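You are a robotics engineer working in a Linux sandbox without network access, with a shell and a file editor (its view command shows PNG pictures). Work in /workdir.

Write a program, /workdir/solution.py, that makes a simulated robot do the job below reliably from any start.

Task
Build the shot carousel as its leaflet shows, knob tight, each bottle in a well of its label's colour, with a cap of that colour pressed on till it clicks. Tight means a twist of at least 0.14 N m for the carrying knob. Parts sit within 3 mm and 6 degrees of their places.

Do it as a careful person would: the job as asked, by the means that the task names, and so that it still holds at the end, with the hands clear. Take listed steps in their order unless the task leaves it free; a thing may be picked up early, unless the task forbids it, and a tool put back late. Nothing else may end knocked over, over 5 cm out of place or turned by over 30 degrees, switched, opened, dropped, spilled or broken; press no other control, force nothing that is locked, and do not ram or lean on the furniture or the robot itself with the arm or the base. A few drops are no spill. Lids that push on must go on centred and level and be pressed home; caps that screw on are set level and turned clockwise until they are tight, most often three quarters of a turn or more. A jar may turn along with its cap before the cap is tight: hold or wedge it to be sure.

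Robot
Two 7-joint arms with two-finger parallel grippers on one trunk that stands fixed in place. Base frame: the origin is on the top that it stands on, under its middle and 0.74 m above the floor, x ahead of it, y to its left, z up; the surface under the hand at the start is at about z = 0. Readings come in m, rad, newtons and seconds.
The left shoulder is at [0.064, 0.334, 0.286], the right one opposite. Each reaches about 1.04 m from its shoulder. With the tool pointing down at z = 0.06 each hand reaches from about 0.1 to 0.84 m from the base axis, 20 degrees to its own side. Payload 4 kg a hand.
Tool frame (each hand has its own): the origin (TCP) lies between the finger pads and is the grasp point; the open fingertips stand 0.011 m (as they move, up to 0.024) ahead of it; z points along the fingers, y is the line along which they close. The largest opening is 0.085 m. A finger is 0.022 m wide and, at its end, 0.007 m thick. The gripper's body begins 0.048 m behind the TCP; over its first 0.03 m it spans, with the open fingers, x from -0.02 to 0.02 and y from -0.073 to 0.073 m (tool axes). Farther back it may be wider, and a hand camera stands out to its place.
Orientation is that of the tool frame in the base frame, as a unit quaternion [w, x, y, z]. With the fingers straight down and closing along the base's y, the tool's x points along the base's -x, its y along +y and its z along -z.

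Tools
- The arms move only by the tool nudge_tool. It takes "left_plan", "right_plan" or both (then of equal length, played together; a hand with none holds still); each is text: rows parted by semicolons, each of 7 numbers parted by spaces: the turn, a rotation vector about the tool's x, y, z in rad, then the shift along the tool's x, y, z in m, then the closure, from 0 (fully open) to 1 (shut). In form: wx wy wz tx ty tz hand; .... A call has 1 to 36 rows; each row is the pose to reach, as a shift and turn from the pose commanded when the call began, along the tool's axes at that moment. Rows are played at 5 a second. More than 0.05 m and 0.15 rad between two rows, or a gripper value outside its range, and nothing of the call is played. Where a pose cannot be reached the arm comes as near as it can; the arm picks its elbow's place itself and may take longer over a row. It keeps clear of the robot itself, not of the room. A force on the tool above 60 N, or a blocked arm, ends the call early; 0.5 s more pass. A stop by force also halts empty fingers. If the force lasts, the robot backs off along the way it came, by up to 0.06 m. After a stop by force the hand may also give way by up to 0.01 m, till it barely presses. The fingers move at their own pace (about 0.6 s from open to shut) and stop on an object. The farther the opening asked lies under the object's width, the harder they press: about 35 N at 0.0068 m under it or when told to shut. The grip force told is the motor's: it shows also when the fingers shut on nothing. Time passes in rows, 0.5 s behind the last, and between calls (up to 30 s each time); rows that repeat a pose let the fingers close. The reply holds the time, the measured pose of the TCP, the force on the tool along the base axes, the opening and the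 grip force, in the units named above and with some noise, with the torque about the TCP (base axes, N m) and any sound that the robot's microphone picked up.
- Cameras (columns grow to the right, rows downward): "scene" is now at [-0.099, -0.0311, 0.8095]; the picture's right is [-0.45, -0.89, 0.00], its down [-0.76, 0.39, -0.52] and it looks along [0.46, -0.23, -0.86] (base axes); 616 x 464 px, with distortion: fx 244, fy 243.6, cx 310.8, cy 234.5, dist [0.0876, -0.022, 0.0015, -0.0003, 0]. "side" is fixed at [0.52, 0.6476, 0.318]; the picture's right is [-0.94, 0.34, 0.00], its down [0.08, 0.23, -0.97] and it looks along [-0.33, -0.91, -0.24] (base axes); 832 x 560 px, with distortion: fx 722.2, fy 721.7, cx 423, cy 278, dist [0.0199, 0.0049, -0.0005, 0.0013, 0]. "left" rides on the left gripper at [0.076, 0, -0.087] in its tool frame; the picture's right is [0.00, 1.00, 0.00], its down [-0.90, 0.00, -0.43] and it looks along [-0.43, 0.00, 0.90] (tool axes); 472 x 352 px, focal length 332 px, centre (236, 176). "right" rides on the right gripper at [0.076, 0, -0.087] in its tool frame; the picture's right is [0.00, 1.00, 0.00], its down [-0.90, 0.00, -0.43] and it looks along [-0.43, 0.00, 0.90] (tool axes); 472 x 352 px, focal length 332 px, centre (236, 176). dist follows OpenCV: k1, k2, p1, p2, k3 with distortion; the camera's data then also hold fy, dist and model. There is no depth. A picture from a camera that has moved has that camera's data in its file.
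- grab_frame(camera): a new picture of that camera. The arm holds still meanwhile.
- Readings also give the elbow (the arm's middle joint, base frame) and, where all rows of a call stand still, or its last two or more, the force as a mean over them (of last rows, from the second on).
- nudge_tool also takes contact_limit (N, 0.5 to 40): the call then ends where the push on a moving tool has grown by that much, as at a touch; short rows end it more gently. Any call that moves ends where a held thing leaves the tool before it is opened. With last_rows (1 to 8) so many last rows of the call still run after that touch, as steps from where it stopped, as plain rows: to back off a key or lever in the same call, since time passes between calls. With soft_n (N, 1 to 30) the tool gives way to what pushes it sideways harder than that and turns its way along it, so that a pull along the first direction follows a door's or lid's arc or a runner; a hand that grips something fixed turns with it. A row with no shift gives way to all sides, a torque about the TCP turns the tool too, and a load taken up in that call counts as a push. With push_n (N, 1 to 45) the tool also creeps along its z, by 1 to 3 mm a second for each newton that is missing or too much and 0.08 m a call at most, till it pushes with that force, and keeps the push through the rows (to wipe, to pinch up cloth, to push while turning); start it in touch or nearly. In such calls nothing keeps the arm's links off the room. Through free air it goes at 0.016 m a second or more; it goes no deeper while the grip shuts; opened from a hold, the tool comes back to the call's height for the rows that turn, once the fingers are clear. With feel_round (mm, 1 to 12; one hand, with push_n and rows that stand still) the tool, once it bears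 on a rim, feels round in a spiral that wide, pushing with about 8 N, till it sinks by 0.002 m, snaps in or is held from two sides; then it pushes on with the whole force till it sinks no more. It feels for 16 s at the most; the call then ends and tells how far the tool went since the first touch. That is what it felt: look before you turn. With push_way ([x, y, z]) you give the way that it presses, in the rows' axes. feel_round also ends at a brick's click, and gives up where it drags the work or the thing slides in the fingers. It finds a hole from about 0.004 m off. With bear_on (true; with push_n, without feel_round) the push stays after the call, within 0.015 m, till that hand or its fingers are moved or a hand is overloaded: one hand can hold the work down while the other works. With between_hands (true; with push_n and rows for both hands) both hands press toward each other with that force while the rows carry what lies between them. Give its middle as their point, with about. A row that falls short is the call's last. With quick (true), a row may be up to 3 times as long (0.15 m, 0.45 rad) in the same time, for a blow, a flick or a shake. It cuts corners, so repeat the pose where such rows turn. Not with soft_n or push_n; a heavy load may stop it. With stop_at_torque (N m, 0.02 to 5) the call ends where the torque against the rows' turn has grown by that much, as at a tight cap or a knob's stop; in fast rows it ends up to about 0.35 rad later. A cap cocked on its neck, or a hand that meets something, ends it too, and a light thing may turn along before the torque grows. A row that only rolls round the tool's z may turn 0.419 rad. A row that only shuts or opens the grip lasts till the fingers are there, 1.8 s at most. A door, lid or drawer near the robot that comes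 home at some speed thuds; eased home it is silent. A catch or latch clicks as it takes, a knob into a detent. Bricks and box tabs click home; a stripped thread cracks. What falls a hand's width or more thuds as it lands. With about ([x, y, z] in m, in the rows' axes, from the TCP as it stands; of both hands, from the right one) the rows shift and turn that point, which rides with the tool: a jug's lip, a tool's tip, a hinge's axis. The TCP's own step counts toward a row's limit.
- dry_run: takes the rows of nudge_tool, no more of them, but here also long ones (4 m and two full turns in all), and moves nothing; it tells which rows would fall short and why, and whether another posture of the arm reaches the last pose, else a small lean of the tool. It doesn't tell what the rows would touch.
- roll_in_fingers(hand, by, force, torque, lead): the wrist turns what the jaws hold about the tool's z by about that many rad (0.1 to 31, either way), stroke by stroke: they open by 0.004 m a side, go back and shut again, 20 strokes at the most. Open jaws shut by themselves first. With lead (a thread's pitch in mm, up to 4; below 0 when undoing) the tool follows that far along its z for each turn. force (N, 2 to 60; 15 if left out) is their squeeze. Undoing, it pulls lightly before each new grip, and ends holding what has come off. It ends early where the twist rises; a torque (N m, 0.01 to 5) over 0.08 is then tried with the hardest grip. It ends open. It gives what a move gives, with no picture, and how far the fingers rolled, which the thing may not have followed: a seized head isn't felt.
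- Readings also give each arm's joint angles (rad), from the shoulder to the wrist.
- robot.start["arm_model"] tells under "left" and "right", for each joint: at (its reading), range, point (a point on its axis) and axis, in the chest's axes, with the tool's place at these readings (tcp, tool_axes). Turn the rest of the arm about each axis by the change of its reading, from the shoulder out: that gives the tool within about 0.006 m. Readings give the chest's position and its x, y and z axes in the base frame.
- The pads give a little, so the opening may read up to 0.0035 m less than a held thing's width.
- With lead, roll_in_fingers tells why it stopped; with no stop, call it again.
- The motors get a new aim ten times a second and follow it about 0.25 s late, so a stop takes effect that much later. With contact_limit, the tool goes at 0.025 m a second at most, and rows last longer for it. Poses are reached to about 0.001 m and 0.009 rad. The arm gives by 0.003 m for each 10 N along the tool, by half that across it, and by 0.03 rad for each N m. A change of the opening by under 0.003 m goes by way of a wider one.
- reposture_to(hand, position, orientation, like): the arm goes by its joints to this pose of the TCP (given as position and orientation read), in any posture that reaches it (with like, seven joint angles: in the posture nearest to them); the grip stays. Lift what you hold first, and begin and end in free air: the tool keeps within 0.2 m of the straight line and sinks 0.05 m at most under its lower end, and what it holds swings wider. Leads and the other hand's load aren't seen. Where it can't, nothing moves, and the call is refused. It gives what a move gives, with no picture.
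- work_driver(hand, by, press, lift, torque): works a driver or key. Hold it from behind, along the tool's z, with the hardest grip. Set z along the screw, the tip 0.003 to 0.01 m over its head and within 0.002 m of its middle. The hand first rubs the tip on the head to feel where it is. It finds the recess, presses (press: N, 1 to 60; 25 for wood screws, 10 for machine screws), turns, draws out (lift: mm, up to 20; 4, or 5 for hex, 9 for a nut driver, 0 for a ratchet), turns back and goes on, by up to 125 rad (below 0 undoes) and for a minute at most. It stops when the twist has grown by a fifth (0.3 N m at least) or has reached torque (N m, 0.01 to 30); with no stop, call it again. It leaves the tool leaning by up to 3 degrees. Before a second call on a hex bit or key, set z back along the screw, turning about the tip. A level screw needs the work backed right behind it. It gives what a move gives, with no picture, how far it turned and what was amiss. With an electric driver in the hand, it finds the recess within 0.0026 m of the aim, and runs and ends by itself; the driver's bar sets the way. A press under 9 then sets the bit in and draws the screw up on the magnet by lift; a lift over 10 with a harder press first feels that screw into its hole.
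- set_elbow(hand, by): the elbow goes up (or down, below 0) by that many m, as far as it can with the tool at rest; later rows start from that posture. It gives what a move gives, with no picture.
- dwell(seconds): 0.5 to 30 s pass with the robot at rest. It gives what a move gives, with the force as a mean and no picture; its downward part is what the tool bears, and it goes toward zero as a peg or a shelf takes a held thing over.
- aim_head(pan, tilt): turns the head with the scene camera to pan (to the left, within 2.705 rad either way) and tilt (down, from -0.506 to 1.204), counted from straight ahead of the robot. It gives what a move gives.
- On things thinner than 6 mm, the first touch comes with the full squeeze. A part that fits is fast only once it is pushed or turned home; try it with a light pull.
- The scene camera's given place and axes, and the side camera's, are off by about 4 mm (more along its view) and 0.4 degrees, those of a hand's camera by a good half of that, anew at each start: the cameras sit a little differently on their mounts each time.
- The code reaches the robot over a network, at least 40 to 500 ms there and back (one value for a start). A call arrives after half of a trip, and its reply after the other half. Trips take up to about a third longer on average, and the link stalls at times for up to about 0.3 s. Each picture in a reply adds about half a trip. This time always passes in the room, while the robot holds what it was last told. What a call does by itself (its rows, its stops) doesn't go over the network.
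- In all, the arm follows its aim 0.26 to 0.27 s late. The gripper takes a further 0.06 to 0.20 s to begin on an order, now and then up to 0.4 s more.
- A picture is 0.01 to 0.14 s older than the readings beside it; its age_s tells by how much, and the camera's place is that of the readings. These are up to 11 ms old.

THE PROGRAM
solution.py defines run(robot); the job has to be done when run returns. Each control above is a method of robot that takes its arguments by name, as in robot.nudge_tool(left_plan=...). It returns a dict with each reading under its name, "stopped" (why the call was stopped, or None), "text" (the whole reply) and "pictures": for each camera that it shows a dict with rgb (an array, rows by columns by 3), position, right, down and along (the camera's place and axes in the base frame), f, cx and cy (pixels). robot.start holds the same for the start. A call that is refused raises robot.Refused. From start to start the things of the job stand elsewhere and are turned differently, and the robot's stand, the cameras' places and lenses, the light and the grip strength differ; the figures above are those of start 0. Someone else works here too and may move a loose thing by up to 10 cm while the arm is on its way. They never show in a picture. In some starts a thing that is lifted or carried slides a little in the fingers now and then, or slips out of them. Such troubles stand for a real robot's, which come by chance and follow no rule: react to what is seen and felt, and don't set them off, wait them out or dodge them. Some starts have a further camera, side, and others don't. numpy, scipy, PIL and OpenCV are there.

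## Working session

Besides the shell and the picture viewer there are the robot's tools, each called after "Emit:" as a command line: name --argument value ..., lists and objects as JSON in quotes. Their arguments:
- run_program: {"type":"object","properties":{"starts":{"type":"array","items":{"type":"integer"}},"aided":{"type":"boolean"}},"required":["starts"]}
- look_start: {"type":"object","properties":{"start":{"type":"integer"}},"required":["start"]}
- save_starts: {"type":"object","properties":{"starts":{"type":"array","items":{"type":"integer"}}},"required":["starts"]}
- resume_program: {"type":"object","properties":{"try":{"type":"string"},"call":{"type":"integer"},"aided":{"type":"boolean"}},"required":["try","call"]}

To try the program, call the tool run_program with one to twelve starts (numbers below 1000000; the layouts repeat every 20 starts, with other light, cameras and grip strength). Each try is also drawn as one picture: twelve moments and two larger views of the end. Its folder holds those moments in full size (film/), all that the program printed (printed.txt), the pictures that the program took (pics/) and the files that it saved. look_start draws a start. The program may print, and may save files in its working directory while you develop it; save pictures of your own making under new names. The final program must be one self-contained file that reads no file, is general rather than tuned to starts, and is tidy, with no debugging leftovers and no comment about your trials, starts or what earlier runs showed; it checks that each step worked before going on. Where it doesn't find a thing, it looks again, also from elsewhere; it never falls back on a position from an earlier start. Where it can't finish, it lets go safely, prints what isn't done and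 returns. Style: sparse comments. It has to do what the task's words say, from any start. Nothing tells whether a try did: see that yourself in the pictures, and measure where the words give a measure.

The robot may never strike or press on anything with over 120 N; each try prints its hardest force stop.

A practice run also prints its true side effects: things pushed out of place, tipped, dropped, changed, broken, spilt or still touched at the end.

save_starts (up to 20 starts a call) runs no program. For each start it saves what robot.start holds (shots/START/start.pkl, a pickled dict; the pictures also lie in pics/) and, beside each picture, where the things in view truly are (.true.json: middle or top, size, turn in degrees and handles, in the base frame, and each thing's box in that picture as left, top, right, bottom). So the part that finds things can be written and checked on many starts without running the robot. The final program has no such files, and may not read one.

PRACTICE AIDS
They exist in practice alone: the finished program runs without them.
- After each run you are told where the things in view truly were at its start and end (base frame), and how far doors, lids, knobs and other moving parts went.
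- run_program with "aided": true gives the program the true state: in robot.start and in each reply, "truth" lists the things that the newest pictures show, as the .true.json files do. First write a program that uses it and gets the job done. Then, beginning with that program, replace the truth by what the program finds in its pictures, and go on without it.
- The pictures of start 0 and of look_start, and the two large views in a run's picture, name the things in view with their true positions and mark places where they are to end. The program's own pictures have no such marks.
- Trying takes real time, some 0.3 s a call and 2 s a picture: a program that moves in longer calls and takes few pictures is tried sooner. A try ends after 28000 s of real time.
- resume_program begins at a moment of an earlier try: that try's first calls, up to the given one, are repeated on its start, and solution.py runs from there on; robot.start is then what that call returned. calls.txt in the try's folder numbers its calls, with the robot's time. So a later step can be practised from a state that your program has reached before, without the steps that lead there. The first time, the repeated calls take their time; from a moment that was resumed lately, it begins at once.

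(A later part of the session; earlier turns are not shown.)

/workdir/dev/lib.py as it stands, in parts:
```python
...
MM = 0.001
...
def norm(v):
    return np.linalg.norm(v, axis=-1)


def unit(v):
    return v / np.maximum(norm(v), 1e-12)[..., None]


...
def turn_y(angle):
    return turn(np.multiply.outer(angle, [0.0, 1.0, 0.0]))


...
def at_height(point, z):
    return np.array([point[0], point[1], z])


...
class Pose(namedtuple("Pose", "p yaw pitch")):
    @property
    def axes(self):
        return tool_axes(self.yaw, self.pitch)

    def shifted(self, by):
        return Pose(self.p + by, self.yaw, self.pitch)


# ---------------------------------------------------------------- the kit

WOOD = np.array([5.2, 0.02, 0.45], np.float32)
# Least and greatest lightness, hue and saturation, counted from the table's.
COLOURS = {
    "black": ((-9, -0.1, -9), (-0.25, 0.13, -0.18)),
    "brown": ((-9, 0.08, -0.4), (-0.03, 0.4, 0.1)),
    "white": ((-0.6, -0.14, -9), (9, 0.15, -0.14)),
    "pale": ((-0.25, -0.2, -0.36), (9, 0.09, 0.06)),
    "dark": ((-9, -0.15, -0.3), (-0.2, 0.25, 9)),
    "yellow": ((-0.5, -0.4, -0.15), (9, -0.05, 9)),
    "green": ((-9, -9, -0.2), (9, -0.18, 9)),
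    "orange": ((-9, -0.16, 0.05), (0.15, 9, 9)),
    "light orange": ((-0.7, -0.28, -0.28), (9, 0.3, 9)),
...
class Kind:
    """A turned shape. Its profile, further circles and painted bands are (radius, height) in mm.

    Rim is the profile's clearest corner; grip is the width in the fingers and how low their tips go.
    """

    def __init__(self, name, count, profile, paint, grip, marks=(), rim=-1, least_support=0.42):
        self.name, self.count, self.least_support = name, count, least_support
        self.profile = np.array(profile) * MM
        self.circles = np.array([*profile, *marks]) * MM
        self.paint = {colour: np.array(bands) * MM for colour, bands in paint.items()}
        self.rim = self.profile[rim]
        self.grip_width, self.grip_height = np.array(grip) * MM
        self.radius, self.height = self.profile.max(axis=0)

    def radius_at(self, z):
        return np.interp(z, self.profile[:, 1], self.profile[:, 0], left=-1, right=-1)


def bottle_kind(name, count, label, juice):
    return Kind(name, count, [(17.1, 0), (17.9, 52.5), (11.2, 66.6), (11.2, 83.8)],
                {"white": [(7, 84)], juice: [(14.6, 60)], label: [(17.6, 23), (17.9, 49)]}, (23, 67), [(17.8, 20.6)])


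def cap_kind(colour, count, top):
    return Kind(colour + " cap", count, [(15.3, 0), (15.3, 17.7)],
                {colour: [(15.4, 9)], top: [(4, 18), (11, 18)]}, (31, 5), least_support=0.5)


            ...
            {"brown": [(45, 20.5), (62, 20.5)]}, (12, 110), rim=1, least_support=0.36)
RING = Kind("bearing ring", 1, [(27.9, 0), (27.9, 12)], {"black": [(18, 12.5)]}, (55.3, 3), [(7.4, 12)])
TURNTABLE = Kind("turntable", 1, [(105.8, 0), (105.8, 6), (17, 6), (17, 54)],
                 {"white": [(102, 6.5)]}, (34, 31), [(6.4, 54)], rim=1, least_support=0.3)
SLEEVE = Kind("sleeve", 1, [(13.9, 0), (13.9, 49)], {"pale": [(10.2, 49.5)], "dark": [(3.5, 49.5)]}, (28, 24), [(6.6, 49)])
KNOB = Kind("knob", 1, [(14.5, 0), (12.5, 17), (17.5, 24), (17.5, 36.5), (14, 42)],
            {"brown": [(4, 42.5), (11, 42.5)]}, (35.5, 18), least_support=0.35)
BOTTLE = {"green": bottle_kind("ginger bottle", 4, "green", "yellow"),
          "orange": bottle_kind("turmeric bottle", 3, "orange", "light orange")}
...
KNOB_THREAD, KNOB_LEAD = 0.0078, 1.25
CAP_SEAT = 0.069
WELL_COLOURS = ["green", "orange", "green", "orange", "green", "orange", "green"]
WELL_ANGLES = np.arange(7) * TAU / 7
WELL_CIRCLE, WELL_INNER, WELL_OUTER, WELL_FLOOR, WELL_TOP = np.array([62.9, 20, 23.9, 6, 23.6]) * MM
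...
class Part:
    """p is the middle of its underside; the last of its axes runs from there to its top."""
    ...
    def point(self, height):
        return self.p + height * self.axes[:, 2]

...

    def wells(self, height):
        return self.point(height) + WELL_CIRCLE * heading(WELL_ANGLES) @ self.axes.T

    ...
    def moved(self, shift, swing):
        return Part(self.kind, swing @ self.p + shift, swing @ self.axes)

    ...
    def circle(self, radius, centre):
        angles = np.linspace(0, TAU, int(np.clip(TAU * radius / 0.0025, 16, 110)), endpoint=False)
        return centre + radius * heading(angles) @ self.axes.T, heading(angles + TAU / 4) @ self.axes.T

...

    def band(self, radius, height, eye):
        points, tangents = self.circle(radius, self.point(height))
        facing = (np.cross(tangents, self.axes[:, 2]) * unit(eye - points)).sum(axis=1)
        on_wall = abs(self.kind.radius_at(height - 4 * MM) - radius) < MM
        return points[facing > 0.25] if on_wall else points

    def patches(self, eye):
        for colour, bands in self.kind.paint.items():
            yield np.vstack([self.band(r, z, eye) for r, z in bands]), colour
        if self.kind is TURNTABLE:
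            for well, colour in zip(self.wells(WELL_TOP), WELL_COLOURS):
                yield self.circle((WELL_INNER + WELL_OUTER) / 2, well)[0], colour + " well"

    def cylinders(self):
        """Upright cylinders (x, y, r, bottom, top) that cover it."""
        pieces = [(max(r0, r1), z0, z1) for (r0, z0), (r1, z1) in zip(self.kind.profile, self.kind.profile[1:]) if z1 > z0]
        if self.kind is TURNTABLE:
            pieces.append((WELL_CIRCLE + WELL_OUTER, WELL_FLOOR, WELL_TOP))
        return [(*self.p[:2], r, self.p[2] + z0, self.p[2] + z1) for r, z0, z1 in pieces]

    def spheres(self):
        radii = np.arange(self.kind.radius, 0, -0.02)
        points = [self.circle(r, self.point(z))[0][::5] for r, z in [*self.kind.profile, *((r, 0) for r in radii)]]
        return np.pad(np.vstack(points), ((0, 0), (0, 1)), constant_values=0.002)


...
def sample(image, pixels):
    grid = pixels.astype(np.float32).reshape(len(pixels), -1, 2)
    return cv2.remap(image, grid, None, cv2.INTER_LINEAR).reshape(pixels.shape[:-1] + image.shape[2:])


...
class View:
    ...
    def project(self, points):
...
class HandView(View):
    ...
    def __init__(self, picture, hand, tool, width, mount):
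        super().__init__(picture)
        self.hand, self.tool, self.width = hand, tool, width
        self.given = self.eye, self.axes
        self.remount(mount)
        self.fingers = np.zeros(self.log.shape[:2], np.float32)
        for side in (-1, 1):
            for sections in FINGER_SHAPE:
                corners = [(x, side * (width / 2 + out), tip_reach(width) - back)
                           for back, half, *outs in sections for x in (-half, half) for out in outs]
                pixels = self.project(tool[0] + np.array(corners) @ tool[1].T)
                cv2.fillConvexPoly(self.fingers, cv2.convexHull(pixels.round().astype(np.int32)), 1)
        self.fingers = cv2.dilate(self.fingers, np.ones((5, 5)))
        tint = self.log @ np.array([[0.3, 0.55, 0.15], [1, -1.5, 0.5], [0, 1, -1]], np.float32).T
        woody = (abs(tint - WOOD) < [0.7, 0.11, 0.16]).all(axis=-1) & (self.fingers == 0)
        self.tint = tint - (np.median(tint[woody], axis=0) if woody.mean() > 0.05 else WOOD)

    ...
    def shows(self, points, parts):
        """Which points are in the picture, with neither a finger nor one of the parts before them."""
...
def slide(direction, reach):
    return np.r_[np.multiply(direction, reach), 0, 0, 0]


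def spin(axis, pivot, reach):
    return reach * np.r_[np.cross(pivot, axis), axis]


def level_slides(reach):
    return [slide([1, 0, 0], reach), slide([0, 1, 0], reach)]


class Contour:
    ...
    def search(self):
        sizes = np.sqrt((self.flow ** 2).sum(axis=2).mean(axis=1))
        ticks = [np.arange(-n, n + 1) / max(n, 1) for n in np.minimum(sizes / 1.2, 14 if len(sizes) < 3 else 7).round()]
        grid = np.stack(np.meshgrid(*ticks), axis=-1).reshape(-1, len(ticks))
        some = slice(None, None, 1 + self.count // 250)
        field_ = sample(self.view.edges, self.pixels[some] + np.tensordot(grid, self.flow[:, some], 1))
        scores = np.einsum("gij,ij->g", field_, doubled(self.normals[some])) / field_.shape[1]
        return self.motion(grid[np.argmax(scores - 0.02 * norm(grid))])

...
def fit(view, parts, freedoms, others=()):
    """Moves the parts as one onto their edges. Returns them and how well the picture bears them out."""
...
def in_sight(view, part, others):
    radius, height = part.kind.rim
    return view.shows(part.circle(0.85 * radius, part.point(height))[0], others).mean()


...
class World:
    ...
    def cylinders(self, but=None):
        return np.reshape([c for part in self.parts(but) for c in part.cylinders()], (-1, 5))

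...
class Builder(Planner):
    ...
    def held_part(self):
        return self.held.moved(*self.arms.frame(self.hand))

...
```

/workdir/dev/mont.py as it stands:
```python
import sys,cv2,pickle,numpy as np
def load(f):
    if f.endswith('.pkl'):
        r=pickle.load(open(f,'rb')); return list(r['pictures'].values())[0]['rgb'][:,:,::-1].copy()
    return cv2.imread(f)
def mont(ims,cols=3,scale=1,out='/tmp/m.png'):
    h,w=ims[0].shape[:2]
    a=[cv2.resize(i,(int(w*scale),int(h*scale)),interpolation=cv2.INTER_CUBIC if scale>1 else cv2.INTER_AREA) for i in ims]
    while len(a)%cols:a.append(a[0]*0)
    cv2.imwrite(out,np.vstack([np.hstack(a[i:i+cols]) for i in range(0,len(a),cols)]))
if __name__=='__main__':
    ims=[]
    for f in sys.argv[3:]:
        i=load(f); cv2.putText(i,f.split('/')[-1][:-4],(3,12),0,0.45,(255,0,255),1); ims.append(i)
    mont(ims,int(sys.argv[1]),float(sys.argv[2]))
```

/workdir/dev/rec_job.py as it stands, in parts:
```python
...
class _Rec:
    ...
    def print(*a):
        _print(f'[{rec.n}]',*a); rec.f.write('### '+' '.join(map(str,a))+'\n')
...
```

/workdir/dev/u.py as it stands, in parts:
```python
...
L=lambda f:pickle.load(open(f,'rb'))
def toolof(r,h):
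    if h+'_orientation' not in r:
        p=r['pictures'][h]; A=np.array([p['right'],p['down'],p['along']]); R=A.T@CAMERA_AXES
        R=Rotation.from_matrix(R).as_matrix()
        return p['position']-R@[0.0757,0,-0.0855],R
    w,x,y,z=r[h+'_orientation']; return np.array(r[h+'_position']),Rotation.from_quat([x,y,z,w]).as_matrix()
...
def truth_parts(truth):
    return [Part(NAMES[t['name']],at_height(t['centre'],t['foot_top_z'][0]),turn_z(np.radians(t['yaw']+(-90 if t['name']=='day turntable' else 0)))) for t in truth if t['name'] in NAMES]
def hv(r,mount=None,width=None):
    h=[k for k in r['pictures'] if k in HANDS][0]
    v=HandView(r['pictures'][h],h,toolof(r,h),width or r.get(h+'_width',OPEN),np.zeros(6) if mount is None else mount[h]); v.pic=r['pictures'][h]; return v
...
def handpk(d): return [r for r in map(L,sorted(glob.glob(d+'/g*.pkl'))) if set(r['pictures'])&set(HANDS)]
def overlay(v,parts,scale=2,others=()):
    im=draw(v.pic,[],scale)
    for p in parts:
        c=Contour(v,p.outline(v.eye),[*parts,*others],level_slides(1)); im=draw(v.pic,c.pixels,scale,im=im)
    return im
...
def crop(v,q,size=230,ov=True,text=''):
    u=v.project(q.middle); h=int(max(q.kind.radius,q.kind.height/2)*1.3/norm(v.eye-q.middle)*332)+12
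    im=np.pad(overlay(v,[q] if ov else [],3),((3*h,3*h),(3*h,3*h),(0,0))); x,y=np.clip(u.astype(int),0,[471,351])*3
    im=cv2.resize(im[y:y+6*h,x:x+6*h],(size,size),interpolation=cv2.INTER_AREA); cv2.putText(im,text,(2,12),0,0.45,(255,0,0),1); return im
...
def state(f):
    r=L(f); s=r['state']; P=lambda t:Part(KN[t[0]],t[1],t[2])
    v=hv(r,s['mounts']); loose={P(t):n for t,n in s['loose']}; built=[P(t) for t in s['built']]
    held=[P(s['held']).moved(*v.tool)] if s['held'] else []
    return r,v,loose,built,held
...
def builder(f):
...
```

View /tmp/m.png

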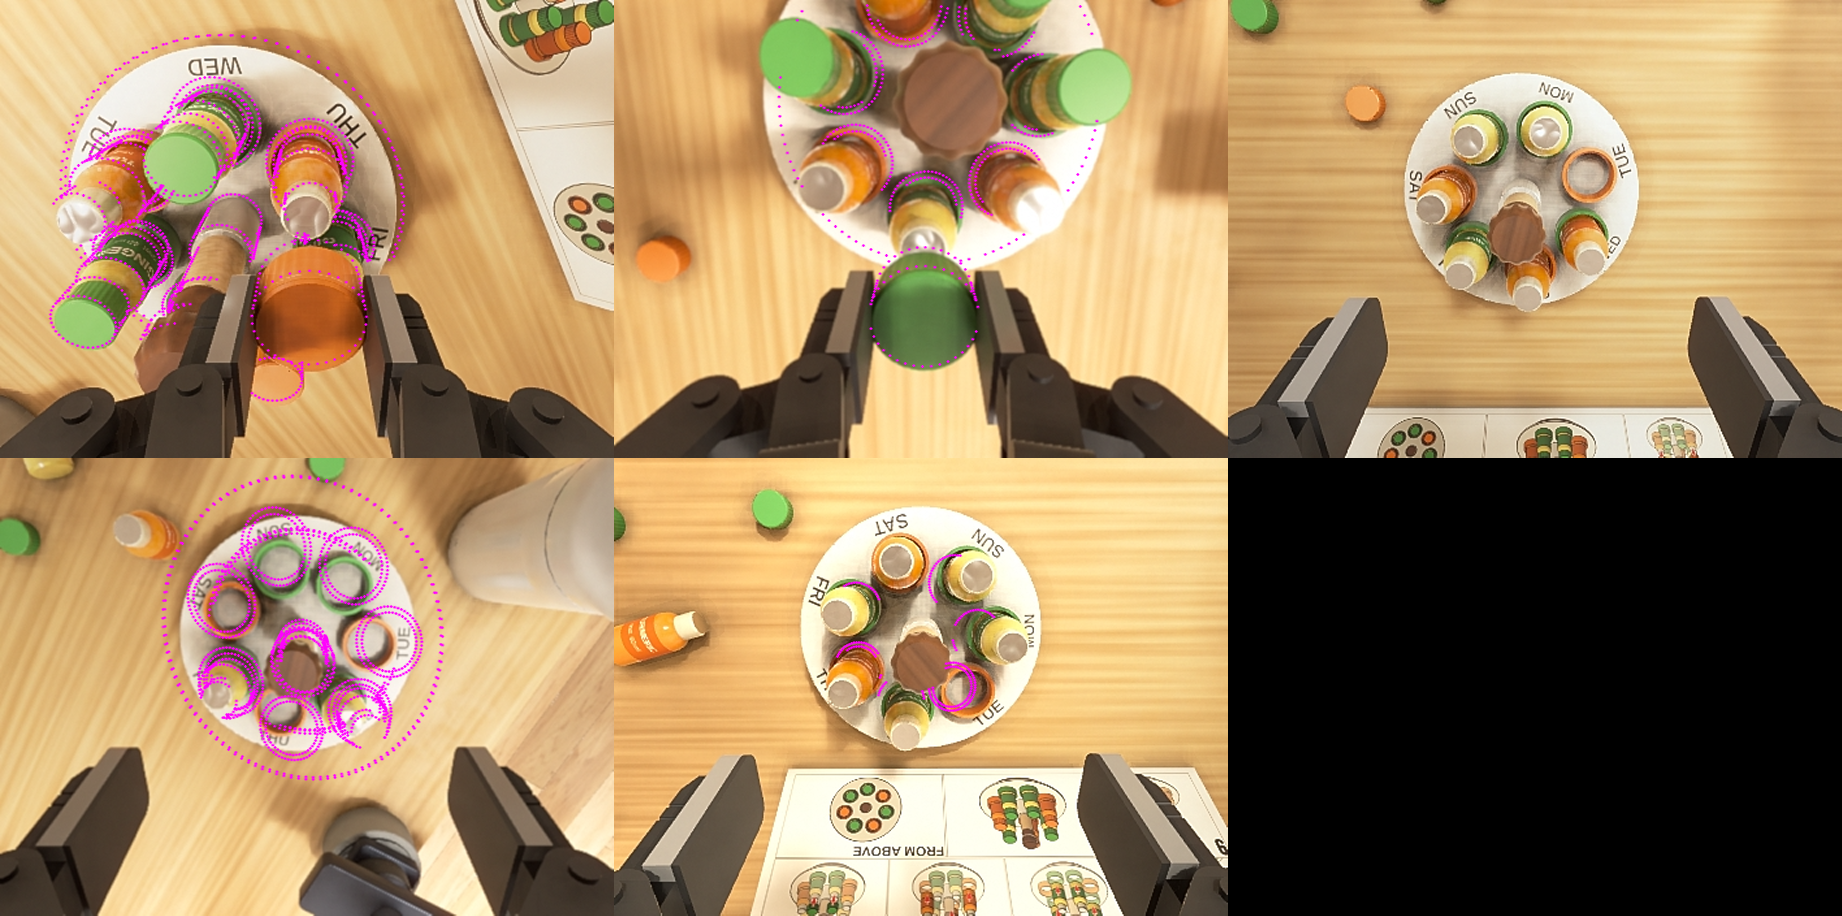

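```bash
cd /workdir && cat > /tmp/a.py <<'EOF'
from u import *
D={}; ims=[]
for d in sorted(glob.glob('runs/01[2345]_start*')):
    s=int(d.split('start')[1])
    T=json.load(open(glob.glob(f'/workdir/shots/{s%20}/**/*scene.true.json',recursive=True)[0])); T=truth_parts(T['things'] if isinstance(T,dict) else T)
    for r in handpk(d)[:14]:
        v=hv(r)
        for p in T:
            if p.kind not in BOTTLE.values(): continue
            O=[q for q in T if q is not p]
            if in_sight(v,p,O)<.9: continue
            (q,),sup=fit(v,[p],level_slides(0.008),O)
            if sup<.42: continue
            def med(pts):
                pts=pts[v.shows(pts,[q,*O])] if len(pts) else pts
                return np.median(sample(v.tint,v.project(pts)),axis=0) if len(pts)>8 else np.full(3,np.nan)
            P=list(q.patches(v.eye)); 
            D.setdefault(p.kind.name,[]).append(np.r_[med(P[1][0]),med(P[2][0]),s])
            if s==26 and norm(p.p[:2]-[.365,-.188])<.01: ims.append(crop(v,q,ov=False,text=str(D[p.kind.name][-1][:3].round(2))))
for k,a in D.items():
    a=np.array(a); print(k,len(a),'label seen',np.isfinite(a[:,3]).mean()); print(np.nanpercentile(a[:,:6],[0,1,5,50,95,99,100],axis=0).round(2))
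    print(np.nanpercentile(a[:,1]+.25*a[:,2],[0,1,5,50,95,99,100]).round(2))
im=np.full((500,700,3),255,np.uint8)
for (k,a),c in zip(sorted(D.items()),[(0,160,0),(0,100,255)]):
    for x in a:
        if np.isfinite(x[1]): cv2.circle(im,(int(x[2]*500+100),int(250-x[1]*700)),2,c,-1)
cv2.imwrite('/tmp/s.png',im); mont(ims,6)
EOF
dev/py /tmp/a.py; python3 -c "
import cv2,numpy as np
a=cv2.imread('/tmp/m.png');b=cv2.imread('/tmp/s.png');w=max(a.shape[1],700)
cv2.imwrite('/tmp/m.png',np.vstack([np.pad(x,((0,0),(0,w-x.shape[1]),(0,0))) for x in (a,b)]))"
```

```text
turmeric bottle 188 label seen 0.723404255319149
[[-0.47 -0.28  0.1  -0.8  -0.03  0.3 ]
 [-0.41 -0.21  0.19 -0.78 -0.03  0.31]
 [-0.36 -0.15  0.25 -0.77  0.03  0.44]
 [-0.23 -0.05  0.52 -0.62  0.18  0.68]
 [-0.01  0.04  0.82 -0.4   0.3   0.93]
 [ 0.04  0.07  0.93 -0.33  0.33  1.04]
 [ 0.04  0.11  1.18 -0.28  0.34  1.05]]
[-0.1  -0.02 -0.    0.09  0.15  0.17  0.18]
ginger bottle 244 label seen 0.7213114754098361
[[-0.15 -0.25 -0.13 -0.9  -0.8   0.25]
 [-0.13 -0.24 -0.03 -0.87 -0.78  0.29]
 [-0.09 -0.22  0.07 -0.84 -0.73  0.33]
 [ 0.05 -0.18  0.23 -0.65 -0.55  0.43]
 [ 0.2  -0.14  0.31 -0.41 -0.37  0.57]
 [ 0.25 -0.12  0.36 -0.36 -0.3   0.61]
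 [ 0.28 -0.1   0.38 -0.28 -0.22  0.63]]
[-0.22 -0.19 -0.18 -0.12 -0.08 -0.07 -0.06]
```

View /tmp/m.png

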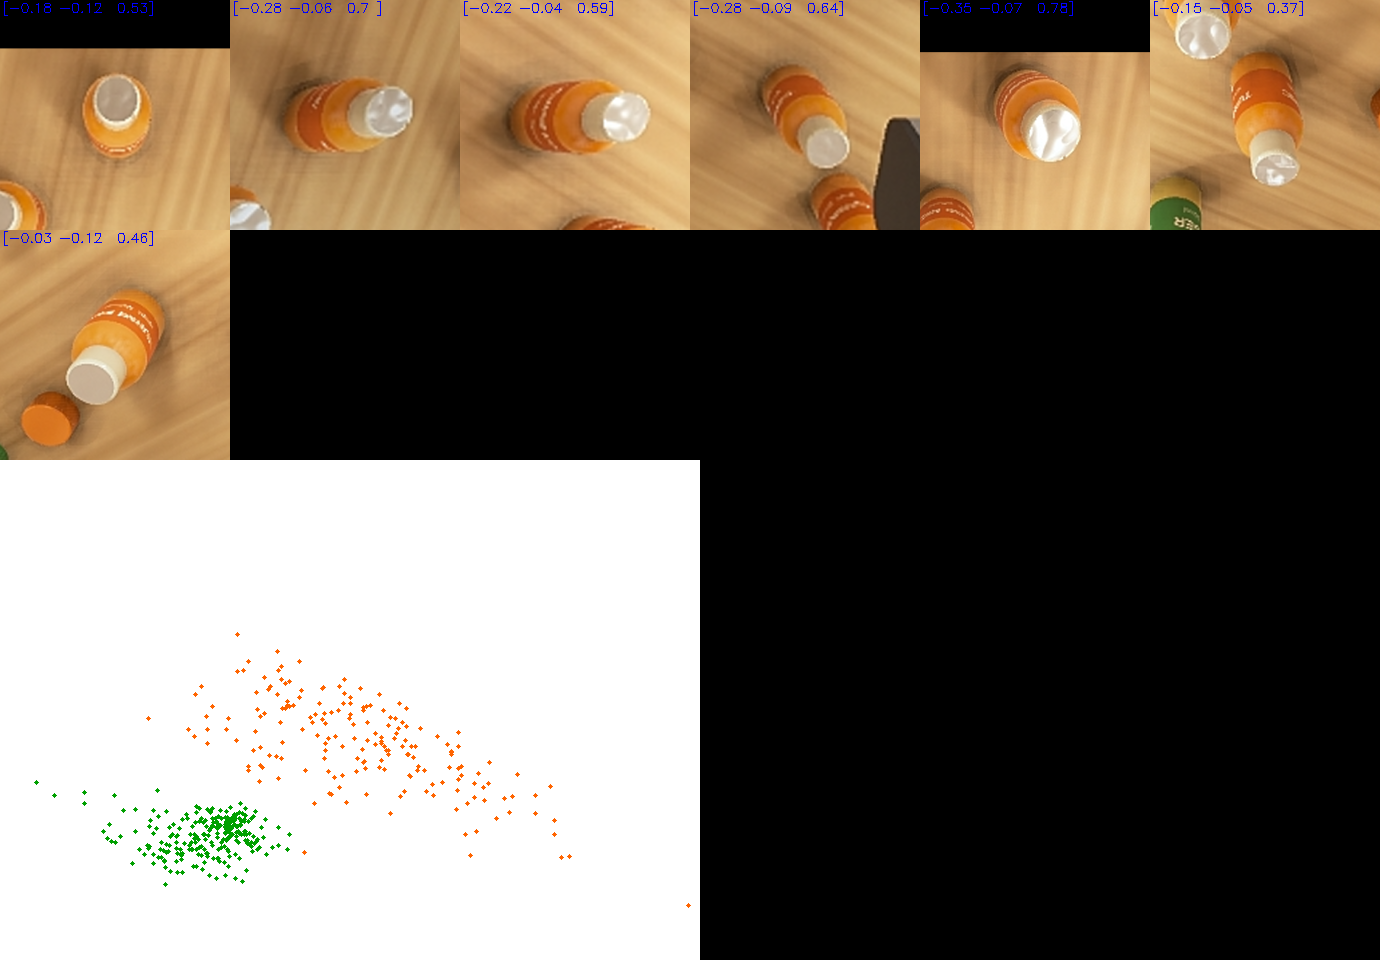

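```bash
cd /workdir
cat > /tmp/a.py <<'EOF'
from u import *
from multiprocessing import Pool
def one(d):
    D=[]; s=int(d.split('start')[1])
    T=json.load(open(glob.glob(f'/workdir/shots/{s%20}/**/*scene.true.json',recursive=True)[0])); T0=truth_parts(T['things'] if isinstance(T,dict) else T)
    for i,f in enumerate(sorted(glob.glob(d+'/g*.pkl'))):
        r=L(f)
        if 'scene' in r['pictures']: continue
        T=T0; B=[]; H=[]
        if 'state' in r and r['state']['built']:
            r,v,loose,B,H=state(f); T=[p for p,n in loose.items() if n>1]+B+H
            if abs(np.linalg.det(B[-1].axes)-1)>1e-3 or abs(np.linalg.det(B[0].axes)-1)>1e-3: break
        else: v=hv(r)
        for p in T:
            O=[q for q in T if q is not p]
            if in_sight(v,p,O)<.6: continue
            (q,),sup=fit(v,[p],level_slides(0.006),O)
            if sup<p.kind.least_support+.03: continue
            for pts,c in q.patches(v.eye):
                pts=pts[v.shows(pts,[q,*O])] if len(pts) else pts
                if len(pts)>8: D.append(((c,p.kind.name,'B' if p in B else 'H' if p in H else 'L'),np.median(sample(v.tint,v.project(pts)),axis=0)))
    return D
D={}
for o in Pool(2).map(one,[d for d in sorted(glob.glob('runs/01[2345]_start*')) if not d.endswith('26')]):
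    for k,t in o: D.setdefault(k,[]).append(t+[0,.25*t[2],0])
pickle.dump(D,open('/tmp/col.pkl','wb'))
for k in sorted(D):
    a=np.array(D[k]); print(k,len(a),np.percentile(a,1,axis=0).round(2),np.percentile(a,99,axis=0).round(2))
EOF
dev/py /tmp/a.py
```

```text
('black', 'bearing ring', 'B') 6 [-1.07 -0.05 -0.35] [-0.73  0.01 -0.27]
('black', 'bearing ring', 'H') 5 [-0.98 -0.02 -0.32] [-0.76 -0.01 -0.31]
('black', 'bearing ring', 'L') 95 [-0.91 -0.08 -0.36] [-0.28  0.02 -0.27]
('brown', 'foot', 'B') 18 [-0.63  0.15 -0.13] [-0.43  0.2  -0.08]
('brown', 'foot', 'L') 128 [-0.66  0.05 -0.27] [-0.11  0.23 -0.03]
('brown', 'knob', 'B') 54 [-1.03  0.01 -0.29] [-0.01  0.26 -0.01]
('brown', 'knob', 'H') 7 [-1.12  0.16 -0.16] [-0.94  0.19 -0.1 ]
('brown', 'knob', 'L') 24 [-0.76  0.06 -0.23] [-0.35  0.22 -0.03]
('dark', 'sleeve', 'B') 5 [-0.91 -0.05 -0.35] [0.01 0.22 0.03]
('dark', 'sleeve', 'H') 5 [-1.53  0.05 -0.07] [-0.66  0.19  0.23]
('dark', 'sleeve', 'L') 106 [-1.19  0.05 -0.04] [-0.43  0.24  0.37]
('green', 'ginger bottle', 'B') 58 [-1.16 -0.64  0.12] [-0.32 -0.19  0.43]
('green', 'ginger bottle', 'H') 19 [-0.8  -0.7   0.25] [-0.29 -0.3   0.35]
('green', 'ginger bottle', 'L') 242 [-0.87 -0.69  0.29] [-0.38 -0.23  0.6 ]
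('green', 'green cap', 'B') 4 [-0.1  -0.58 -0.  ] [ 0.05 -0.41  0.19]
('green', 'green cap', 'H') 1 [-0.03 -0.3  -0.06] [-0.03 -0.3  -0.06]
('green', 'green cap', 'L') 526 [-0.54 -0.77 -0.08] [ 0.11 -0.35  0.34]
('green well', 'turntable', 'B') 276 [-0.96 -0.65 -0.16] [0.08 0.12 0.31]
('green well', 'turntable', 'H') 6 [-0.35 -0.76  0.2 ] [-0.09 -0.67  0.27]
('green well', 'turntable', 'L') 327 [-0.39 -0.68 -0.25] [0.24 0.23 0.32]
('light orange', 'orange cap', 'H') 3 [-0.6   0.16 -0.1 ] [-0.02  0.28  0.43]
('light orange', 'orange cap', 'L') 331 [-0.36 -0.05 -0.21] [0.23 0.23 0.71]
('light orange', 'turmeric bottle', 'B') 28 [-0.56 -0.07  0.27] [-0.14  0.19  1.05]
('light orange', 'turmeric bottle', 'H') 20 [-0.49  0.03  0.22] [0.02 0.27 0.51]
('light orange', 'turmeric bottle', 'L') 272 [-0.42 -0.02  0.19] [0.04 0.18 0.98]
('orange', 'orange cap', 'H') 3 [-0.45  0.17  0.54] [-0.24  0.26  0.87]
('orange', 'orange cap', 'L') 248 [-1.03  0.14  0.43] [-0.46  0.39  1.04]
('orange', 'turmeric bottle', 'B') 16 [-1.07  0.29  0.17] [-0.53  0.43  0.63]
('orange', 'turmeric bottle', 'H') 20 [-0.79  0.24  0.36] [-0.32  0.47  0.75]
('orange', 'turmeric bottle', 'L') 202 [-0.78  0.19  0.31] [-0.34  0.43  1.14]
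('orange well', 'turntable', 'B') 203 [-0.73 -0.17 -0.24] [0.18 0.33 0.36]
('orange well', 'turntable', 'H') 6 [-0.42  0.07  0.16] [0.02 0.28 0.46]
('orange well', 'turntable', 'L') 244 [-0.41 -0.63 -0.18] [0.19 0.19 0.25]
('pale', 'sleeve', 'B') 9 [-0.68 -0.05 -0.16] [ 0.12  0.2  -0.01]
('pale', 'sleeve', 'H') 5 [-0.33 -0.01 -0.16] [-0.14  0.06 -0.08]
('pale', 'sleeve', 'L') 107 [-0.05 -0.15 -0.28] [ 0.31  0.02 -0.05]
('white', 'ginger bottle', 'B') 108 [-0.29 -0.13 -0.47] [ 0.37  0.05 -0.18]
('white', 'ginger bottle', 'H') 22 [-0.76 -0.13 -0.44] [ 0.4   0.04 -0.18]
('white', 'ginger bottle', 'L') 337 [-0.26 -0.15 -0.43] [ 0.37  0.01 -0.22]
('white', 'turmeric bottle', 'B') 28 [-0.49 -0.13 -0.45] [ 0.35  0.03 -0.19]
('white', 'turmeric bottle', 'H') 20 [-0.14 -0.11 -0.45] [ 0.34 -0.01 -0.27]
('white', 'turmeric bottle', 'L') 273 [-0.2  -0.15 -0.43] [ 0.37  0.   -0.22]
('white', 'turntable', 'B') 73 [ 0.16 -0.12 -0.45] [ 0.34 -0.05 -0.28]
('white', 'turntable', 'H') 2 [ 0.24 -0.13 -0.39] [ 0.35 -0.09 -0.36]
('white', 'turntable', 'L') 85 [ 0.14 -0.13 -0.4 ] [ 0.37 -0.06 -0.26]
('yellow', 'ginger bottle', 'B') 107 [-0.28 -0.19  0.08] [ 0.14 -0.03  0.39]
('yellow', 'ginger bottle', 'H') 22 [-0.29 -0.18 -0.05] [0.21 0.01 0.33]
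('yellow', 'ginger bottle', 'L') 335 [-0.13 -0.2  -0.03] [ 0.25 -0.06  0.35]
```

```bash
cd /workdir && cp -r src /tmp/src015 && cat > dev/ed.py <<'EOF'
import glob
def F(k): return glob.glob(f'/workdir/src/{k}_*.py')[0]
def sub(k,a,b):
    f=F(k); s=open(f).read(); assert s.count(a)==1,(f,a,s.count(a)); open(f,'w').write(s.replace(a,b))
def between(k,a,z,b):
    f=F(k); s=open(f).read(); assert s.count(a)==1,(f,a,s.count(a)); i=s.index(a); j=s.index(z,i+1) if z else len(s); open(f,'w').write(s[:i]+b+s[j:])
EOF
PYTHONPATH=dev python3 - <<'EOF'
from ed import *
between('b','    "black"','}\n','''    "black": ((-9, -0.17, -9), (-0.2, 0.07, -0.18)),
    "brown": ((-9, 0.01, -0.4), (0.02, 0.4, 0.05)),
    "white": ((-0.8, -0.24, -9), (9, 0.1, -0.14)),
    "pale": ((-0.25, -0.22, -0.36), (9, 0.08, 0.06)),
    "dark": ((-9, -0.15, -0.36), (-0.2, 0.32, 9)),
    "yellow": ((-0.5, -0.35, -0.15), (9, -0.02, 9)),
    "green": ((-9, -9, -0.2), (9, -0.15, 9)),
    "orange": ((-9, 0.06, 0.05), (0.15, 9, 9)),
    "light orange": ((-0.7, -0.08, -0.28), (9, 0.4, 9)),
    "green well": ((-9, -9, -0.3), (9, -0.12, 9)),
    "orange well": ((-9, -0.12, -0.3), (9, 9, 9)),
''')
sub('b','''    Rim is the profile's clearest corner; grip is the width in the fingers and how low their tips go.
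''','''    Rim is the profile's clearest corner. Grip is the width in the fingers and how low their tips go;
    side grip is the width and the height at which it is taken when it lies.
''')
sub('b','grip, marks=(), rim','grip, side_grip=None, marks=(), rim')
sub('b','''        self.radius, self.height =''','''        self.side_width, self.side_height = np.array(side_grip or grip) * MM
        self.topples = side_grip is not None
        self.radius, self.height =''')
sub('b','(23, 67), [(17.8','(23, 67), (35.6, 38), [(17.8')
sub('b','(31, 5), least','(31, 5), (31, 18.5), least')
sub('b','(55.3, 3), [(7.4','(55.3, 3), (55.3, 17.5), [(7.4')
sub('b','(34, 31), [(6.4','(34, 31), marks=[(6.4')
sub('b',''' {"pale": [(10.2, 49.5)], "dark": [(3.5, 49.5)]}, (28, 24), [(6.6, 49)])''','''
              {"pale": [(10.2, 49.5)], "dark": [(3.5, 49.5)]}, (28, 24), (28, 32), [(6.6, 49)])''')
sub('b','(35.5, 18), least','(35.5, 18), (35.5, 31), least')
sub('b','''CAP_SEAT = 0.069
''','''CAP_SEAT = 0.069
UPRIGHT, LYING, INVERTED = 1, 0, -1
''')
sub('b','''    def wells(self, height):''','''    @property
    def stance(self):
        return round(self.axes[2, 2])

    @property
    def grip_width(self):
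        return self.kind.side_width if self.stance == LYING else self.kind.grip_width

    @property
    def spot(self):
        """The point under its middle, level with its lowest edge."""
        radii, heights = self.kind.profile.T
        return at_height(self.middle, self.p[2] + (heights * self.axes[2, 2] - radii * norm(self.axes[2, :2])).min())

    def put_on(self, spot):
        return Part(self.kind, self.p + spot - self.spot, self.axes)

    def flipped(self):
        return Part(self.kind, self.point(self.kind.height), self.axes @ turn_y(np.pi))

    def wells(self, height):''')
between('b','    def band(','    def patches','''    def band(self, radius, height, eye):
        """The points of a painted circle that face the eye."""
        points, tangents = self.circle(radius, self.point(height))
        normals = np.sign(height) * self.axes[:, 2]
        below, above = self.kind.radius_at([height - 0.1 * MM, height + 0.1 * MM])
        if abs(below - radius) < MM:
            normals = unit(np.cross(tangents, normals) + normals * (below - above) / (0.2 * MM))
        return points[(normals * unit(eye - points)).sum(axis=1) > 0.25]

''')
between('b','    def cylinders(','    def spheres','''    def cylinders(self):
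        """Upright cylinders (x, y, r, bottom, top) that cover it."""
        kind = self.kind
        if self.stance == LYING:
            heights = np.linspace(0.006, kind.height - 0.006, int(kind.height / 0.012) + 1)
            return [(*self.point(z)[:2], r + MM, 0, self.point(z)[2] + r) for z, r in zip(heights, kind.radius_at(heights))]
        pieces = [(max(r0, r1), z0, z1) for (r0, z0), (r1, z1) in zip(kind.profile, kind.profile[1:]) if z1 > z0]
        if kind is TURNTABLE:
            pieces.append((WELL_CIRCLE + WELL_OUTER, WELL_FLOOR, WELL_TOP))
        return [(*self.p[:2], r, *sorted(self.point(z)[2] for z in ends)) for r, *ends in pieces]

''')
sub('b','''        return Part(self.kind, swing @ self.p + shift, swing @ self.axes)''','''        left, _, right = np.linalg.svd(swing @ self.axes)
        return Part(self.kind, swing @ self.p + shift, left @ right)''')
sub('c','[1, -1.5, 0.5]','[1, -1.25, 0.25]')
sub('b','WOOD = np.array([5.2, 0.02, 0.45]','WOOD = np.array([5.2, 0.13, 0.45]')
sub('c','[0.7, 0.11, 0.16]','[0.7, 0.12, 0.16]')
between('c','        ticks = [np.arange(-n','        grid =','''        counts = np.minimum(sizes / 1.2, 16)
        counts *= min(1, (9000 / np.prod(2 * counts + 1)) ** (1 / len(counts)))
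        ticks = [np.arange(-n, n + 1) / max(n, 1) for n in counts.round()]
''')
EOF
cat > /tmp/a.py <<'EOF'
from u import *
from multiprocessing import Pool
def find_slide(view, part):
    p, axes = view.tool
    pivot = p + 0.015 * axes[:, 2]
    ray = unit(pivot - view.eye)
    across = np.cross(axes[:, 1], ray)
    (still,), support = fit(view, [part], [slide(across, 0.5 * MM), slide(axes[:, 1], MM), slide(ray, MM)])
    best = still, support + 0.04
    for depth in (-0.003, 0.003, 0.009):
        seed = still.moved(depth * ray, np.eye(3))
        (seed,), s = fit(view, [seed], [slide(across, 0.009), spin(axes[:, 1], pivot, 0.16), slide(ray, 0.003)])
        (seed,), s = fit(view, [seed], [slide(across, 0.001), spin(axes[:, 1], pivot, 0.03), slide(ray, 0.002), slide(axes[:, 1], .7*MM)])
        best = max(best, (seed, s), key=lambda r: r[1])
    return best,support,best[0] is still
def one(f):
    if not L(f)['state']['held']: return
    b=builder(f); view=b.view; t0=time.time()
    part, (p, axes) = b.held_part(), view.tool
    (q,s),s0,still=find_slide(view,part)
    g=part.kind.grip_height+.008; d=(q.point(g)-part.point(g))@axes*1000
    if not still or s0<.4: return f'{f[9:-4]} {part.kind.name[:8]:8} {s0:.2f} {still} {s:.2f} {d.round(1)} {(q.axes[:,2]-part.axes[:,2])@axes[:,0]:.3f} {time.time()-t0:.1f}s',cv2.resize(overlay(view,[q],3)[330:930,460:960],(300,360),interpolation=cv2.INTER_AREA)
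R=[r for r in Pool(2).map(one,sorted(glob.glob('runs/01[45]_start*/g*.pkl'))) if r]
for r in R: print(r[0]); cv2.putText(r[1],r[0][5:14],(2,14),0,.5,(255,0,0),1)
mont([r[1] for r in R if 'turnt' not in r[0]][:24],6)
EOF
dev/py /tmp/a.py
```

```text
start2/g0147 knob     0.39 True 0.43 [-0.4 -0.4  1.2] -0.000 0.0s
start2/g0151 knob     0.40 False 0.45 [-1.  -0.2  2. ] 0.010 0.0s
start23/g0164 turntabl 0.28 True 0.32 [0.2 0.5 0.4] 0.000 0.2s
start23/g0168 turntabl 0.28 True 0.32 [-0.   0.4 -0.1] 0.000 0.2s
start23/g0217 knob     0.40 True 0.44 [0.5 0.7 0.4] 0.000 0.0s
start23/g0288 ginger b 0.47 False 0.52 [-1.4  0.8  5.9] 0.008 0.0s
start23/g0297 ginger b 0.43 False 0.50 [-3.8  0.8  8.9] -0.102 0.0s
start23/g0305 ginger b 0.42 False 0.49 [-4.   1.2  6.7] -0.123 0.0s
start23/g0309 ginger b 0.43 False 0.48 [-3.5  0.7  5.5] -0.120 0.0s
start23/g0316 ginger b 0.38 False 0.59 [ 0.1 -0.5  1. ] 0.037 0.0s
start23/g0373 turmeric 0.51 False 0.57 [ 1.8  1.1 -6. ] 0.006 0.0s
start23/g0390 turmeric 0.36 False 0.54 [ 0.   0.8 -5.3] 0.004 0.0s
start23/g0429 green ca 0.60 False 0.67 [-1.8  1.3  0.1] -0.077 0.0s
start23/g0453 green ca 0.51 False 0.64 [-0.7  0.4  0.1] -0.074 0.0s
start23/g0474 green ca 0.53 False 0.66 [-0.8  0.2 -0. ] -0.068 0.0s
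start23/g0510 green ca 0.57 False 0.62 [-1.5  0.6  0.6] -0.067 0.0s
start23/g0565 orange c 0.20 False 0.44 [-1.9  0.1 -0.4] 0.046 0.0s
start23/g0570 orange c 0.35 False 0.61 [ 2.2 -0.5  0.5] 0.066 0.0s
start27/g0138 sleeve   0.38 False 0.53 [-3.4 -1.   1.2] -0.014 0.0s
start27/g0146 sleeve   0.38 False 0.51 [-3.7 -1.3  1.3] -0.016 0.0s
start27/g0257 ginger b 0.34 False 0.57 [-1.9 -0.7 -0.5] 0.007 0.0s
start27/g0380 green ca 0.50 False 0.61 [-1.9 -0.6 -0.2] -0.078 0.0s
start27/g0402 green ca 0.52 False 0.64 [-0.5 -0.4  1.4] 0.049 0.0s
start27/g0423 green ca 0.55 False 0.62 [-0.3 -0.5  1.3] 0.031 0.0s
start27/g0427 green ca 0.53 False 0.61 [ 0.1 -0.7  1.4] 0.047 0.0s
start28/g0105 orange c 0.56 False 0.64 [-0.2 -1.1 -0.3] -0.075 0.0s
start28/g0140 turntabl 0.16 False 0.21 [1.7 0.1 5.2] 0.059 0.2s
start28/g0145 turntabl 0.26 False 0.32 [-1.4  0.8  1.8] 0.032 0.2s
start28/g0149 turntabl 0.05 False 0.13 [-15.9  -0.1   2.6] 0.179 0.2s
start28/g0153 turntabl 0.05 False 0.14 [-15.9  -0.1   2.2] 0.154 0.2s
start28/g0157 turntabl 0.06 False 0.12 [-15.3   0.7   0.5] 0.169 0.2s
start28/g0164 turntabl 0.04 False 0.13 [-16.1  -0.2   2. ] 0.141 0.1s
start28/g0219 orange c 0.25 False 0.61 [-2.5  0.8  0.9] 0.007 0.0s
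start28/g0240 turntabl 0.39 True 0.43 [-0.4 -0.2  0. ] 0.000 0.2s
start28/g0258 sleeve   0.21 False 0.47 [0.2 0.  9.5] 0.017 0.0s
start28/g0370 ginger b 0.31 False 0.56 [ 1.8 -0.4  1.3] -0.003 0.0s
```

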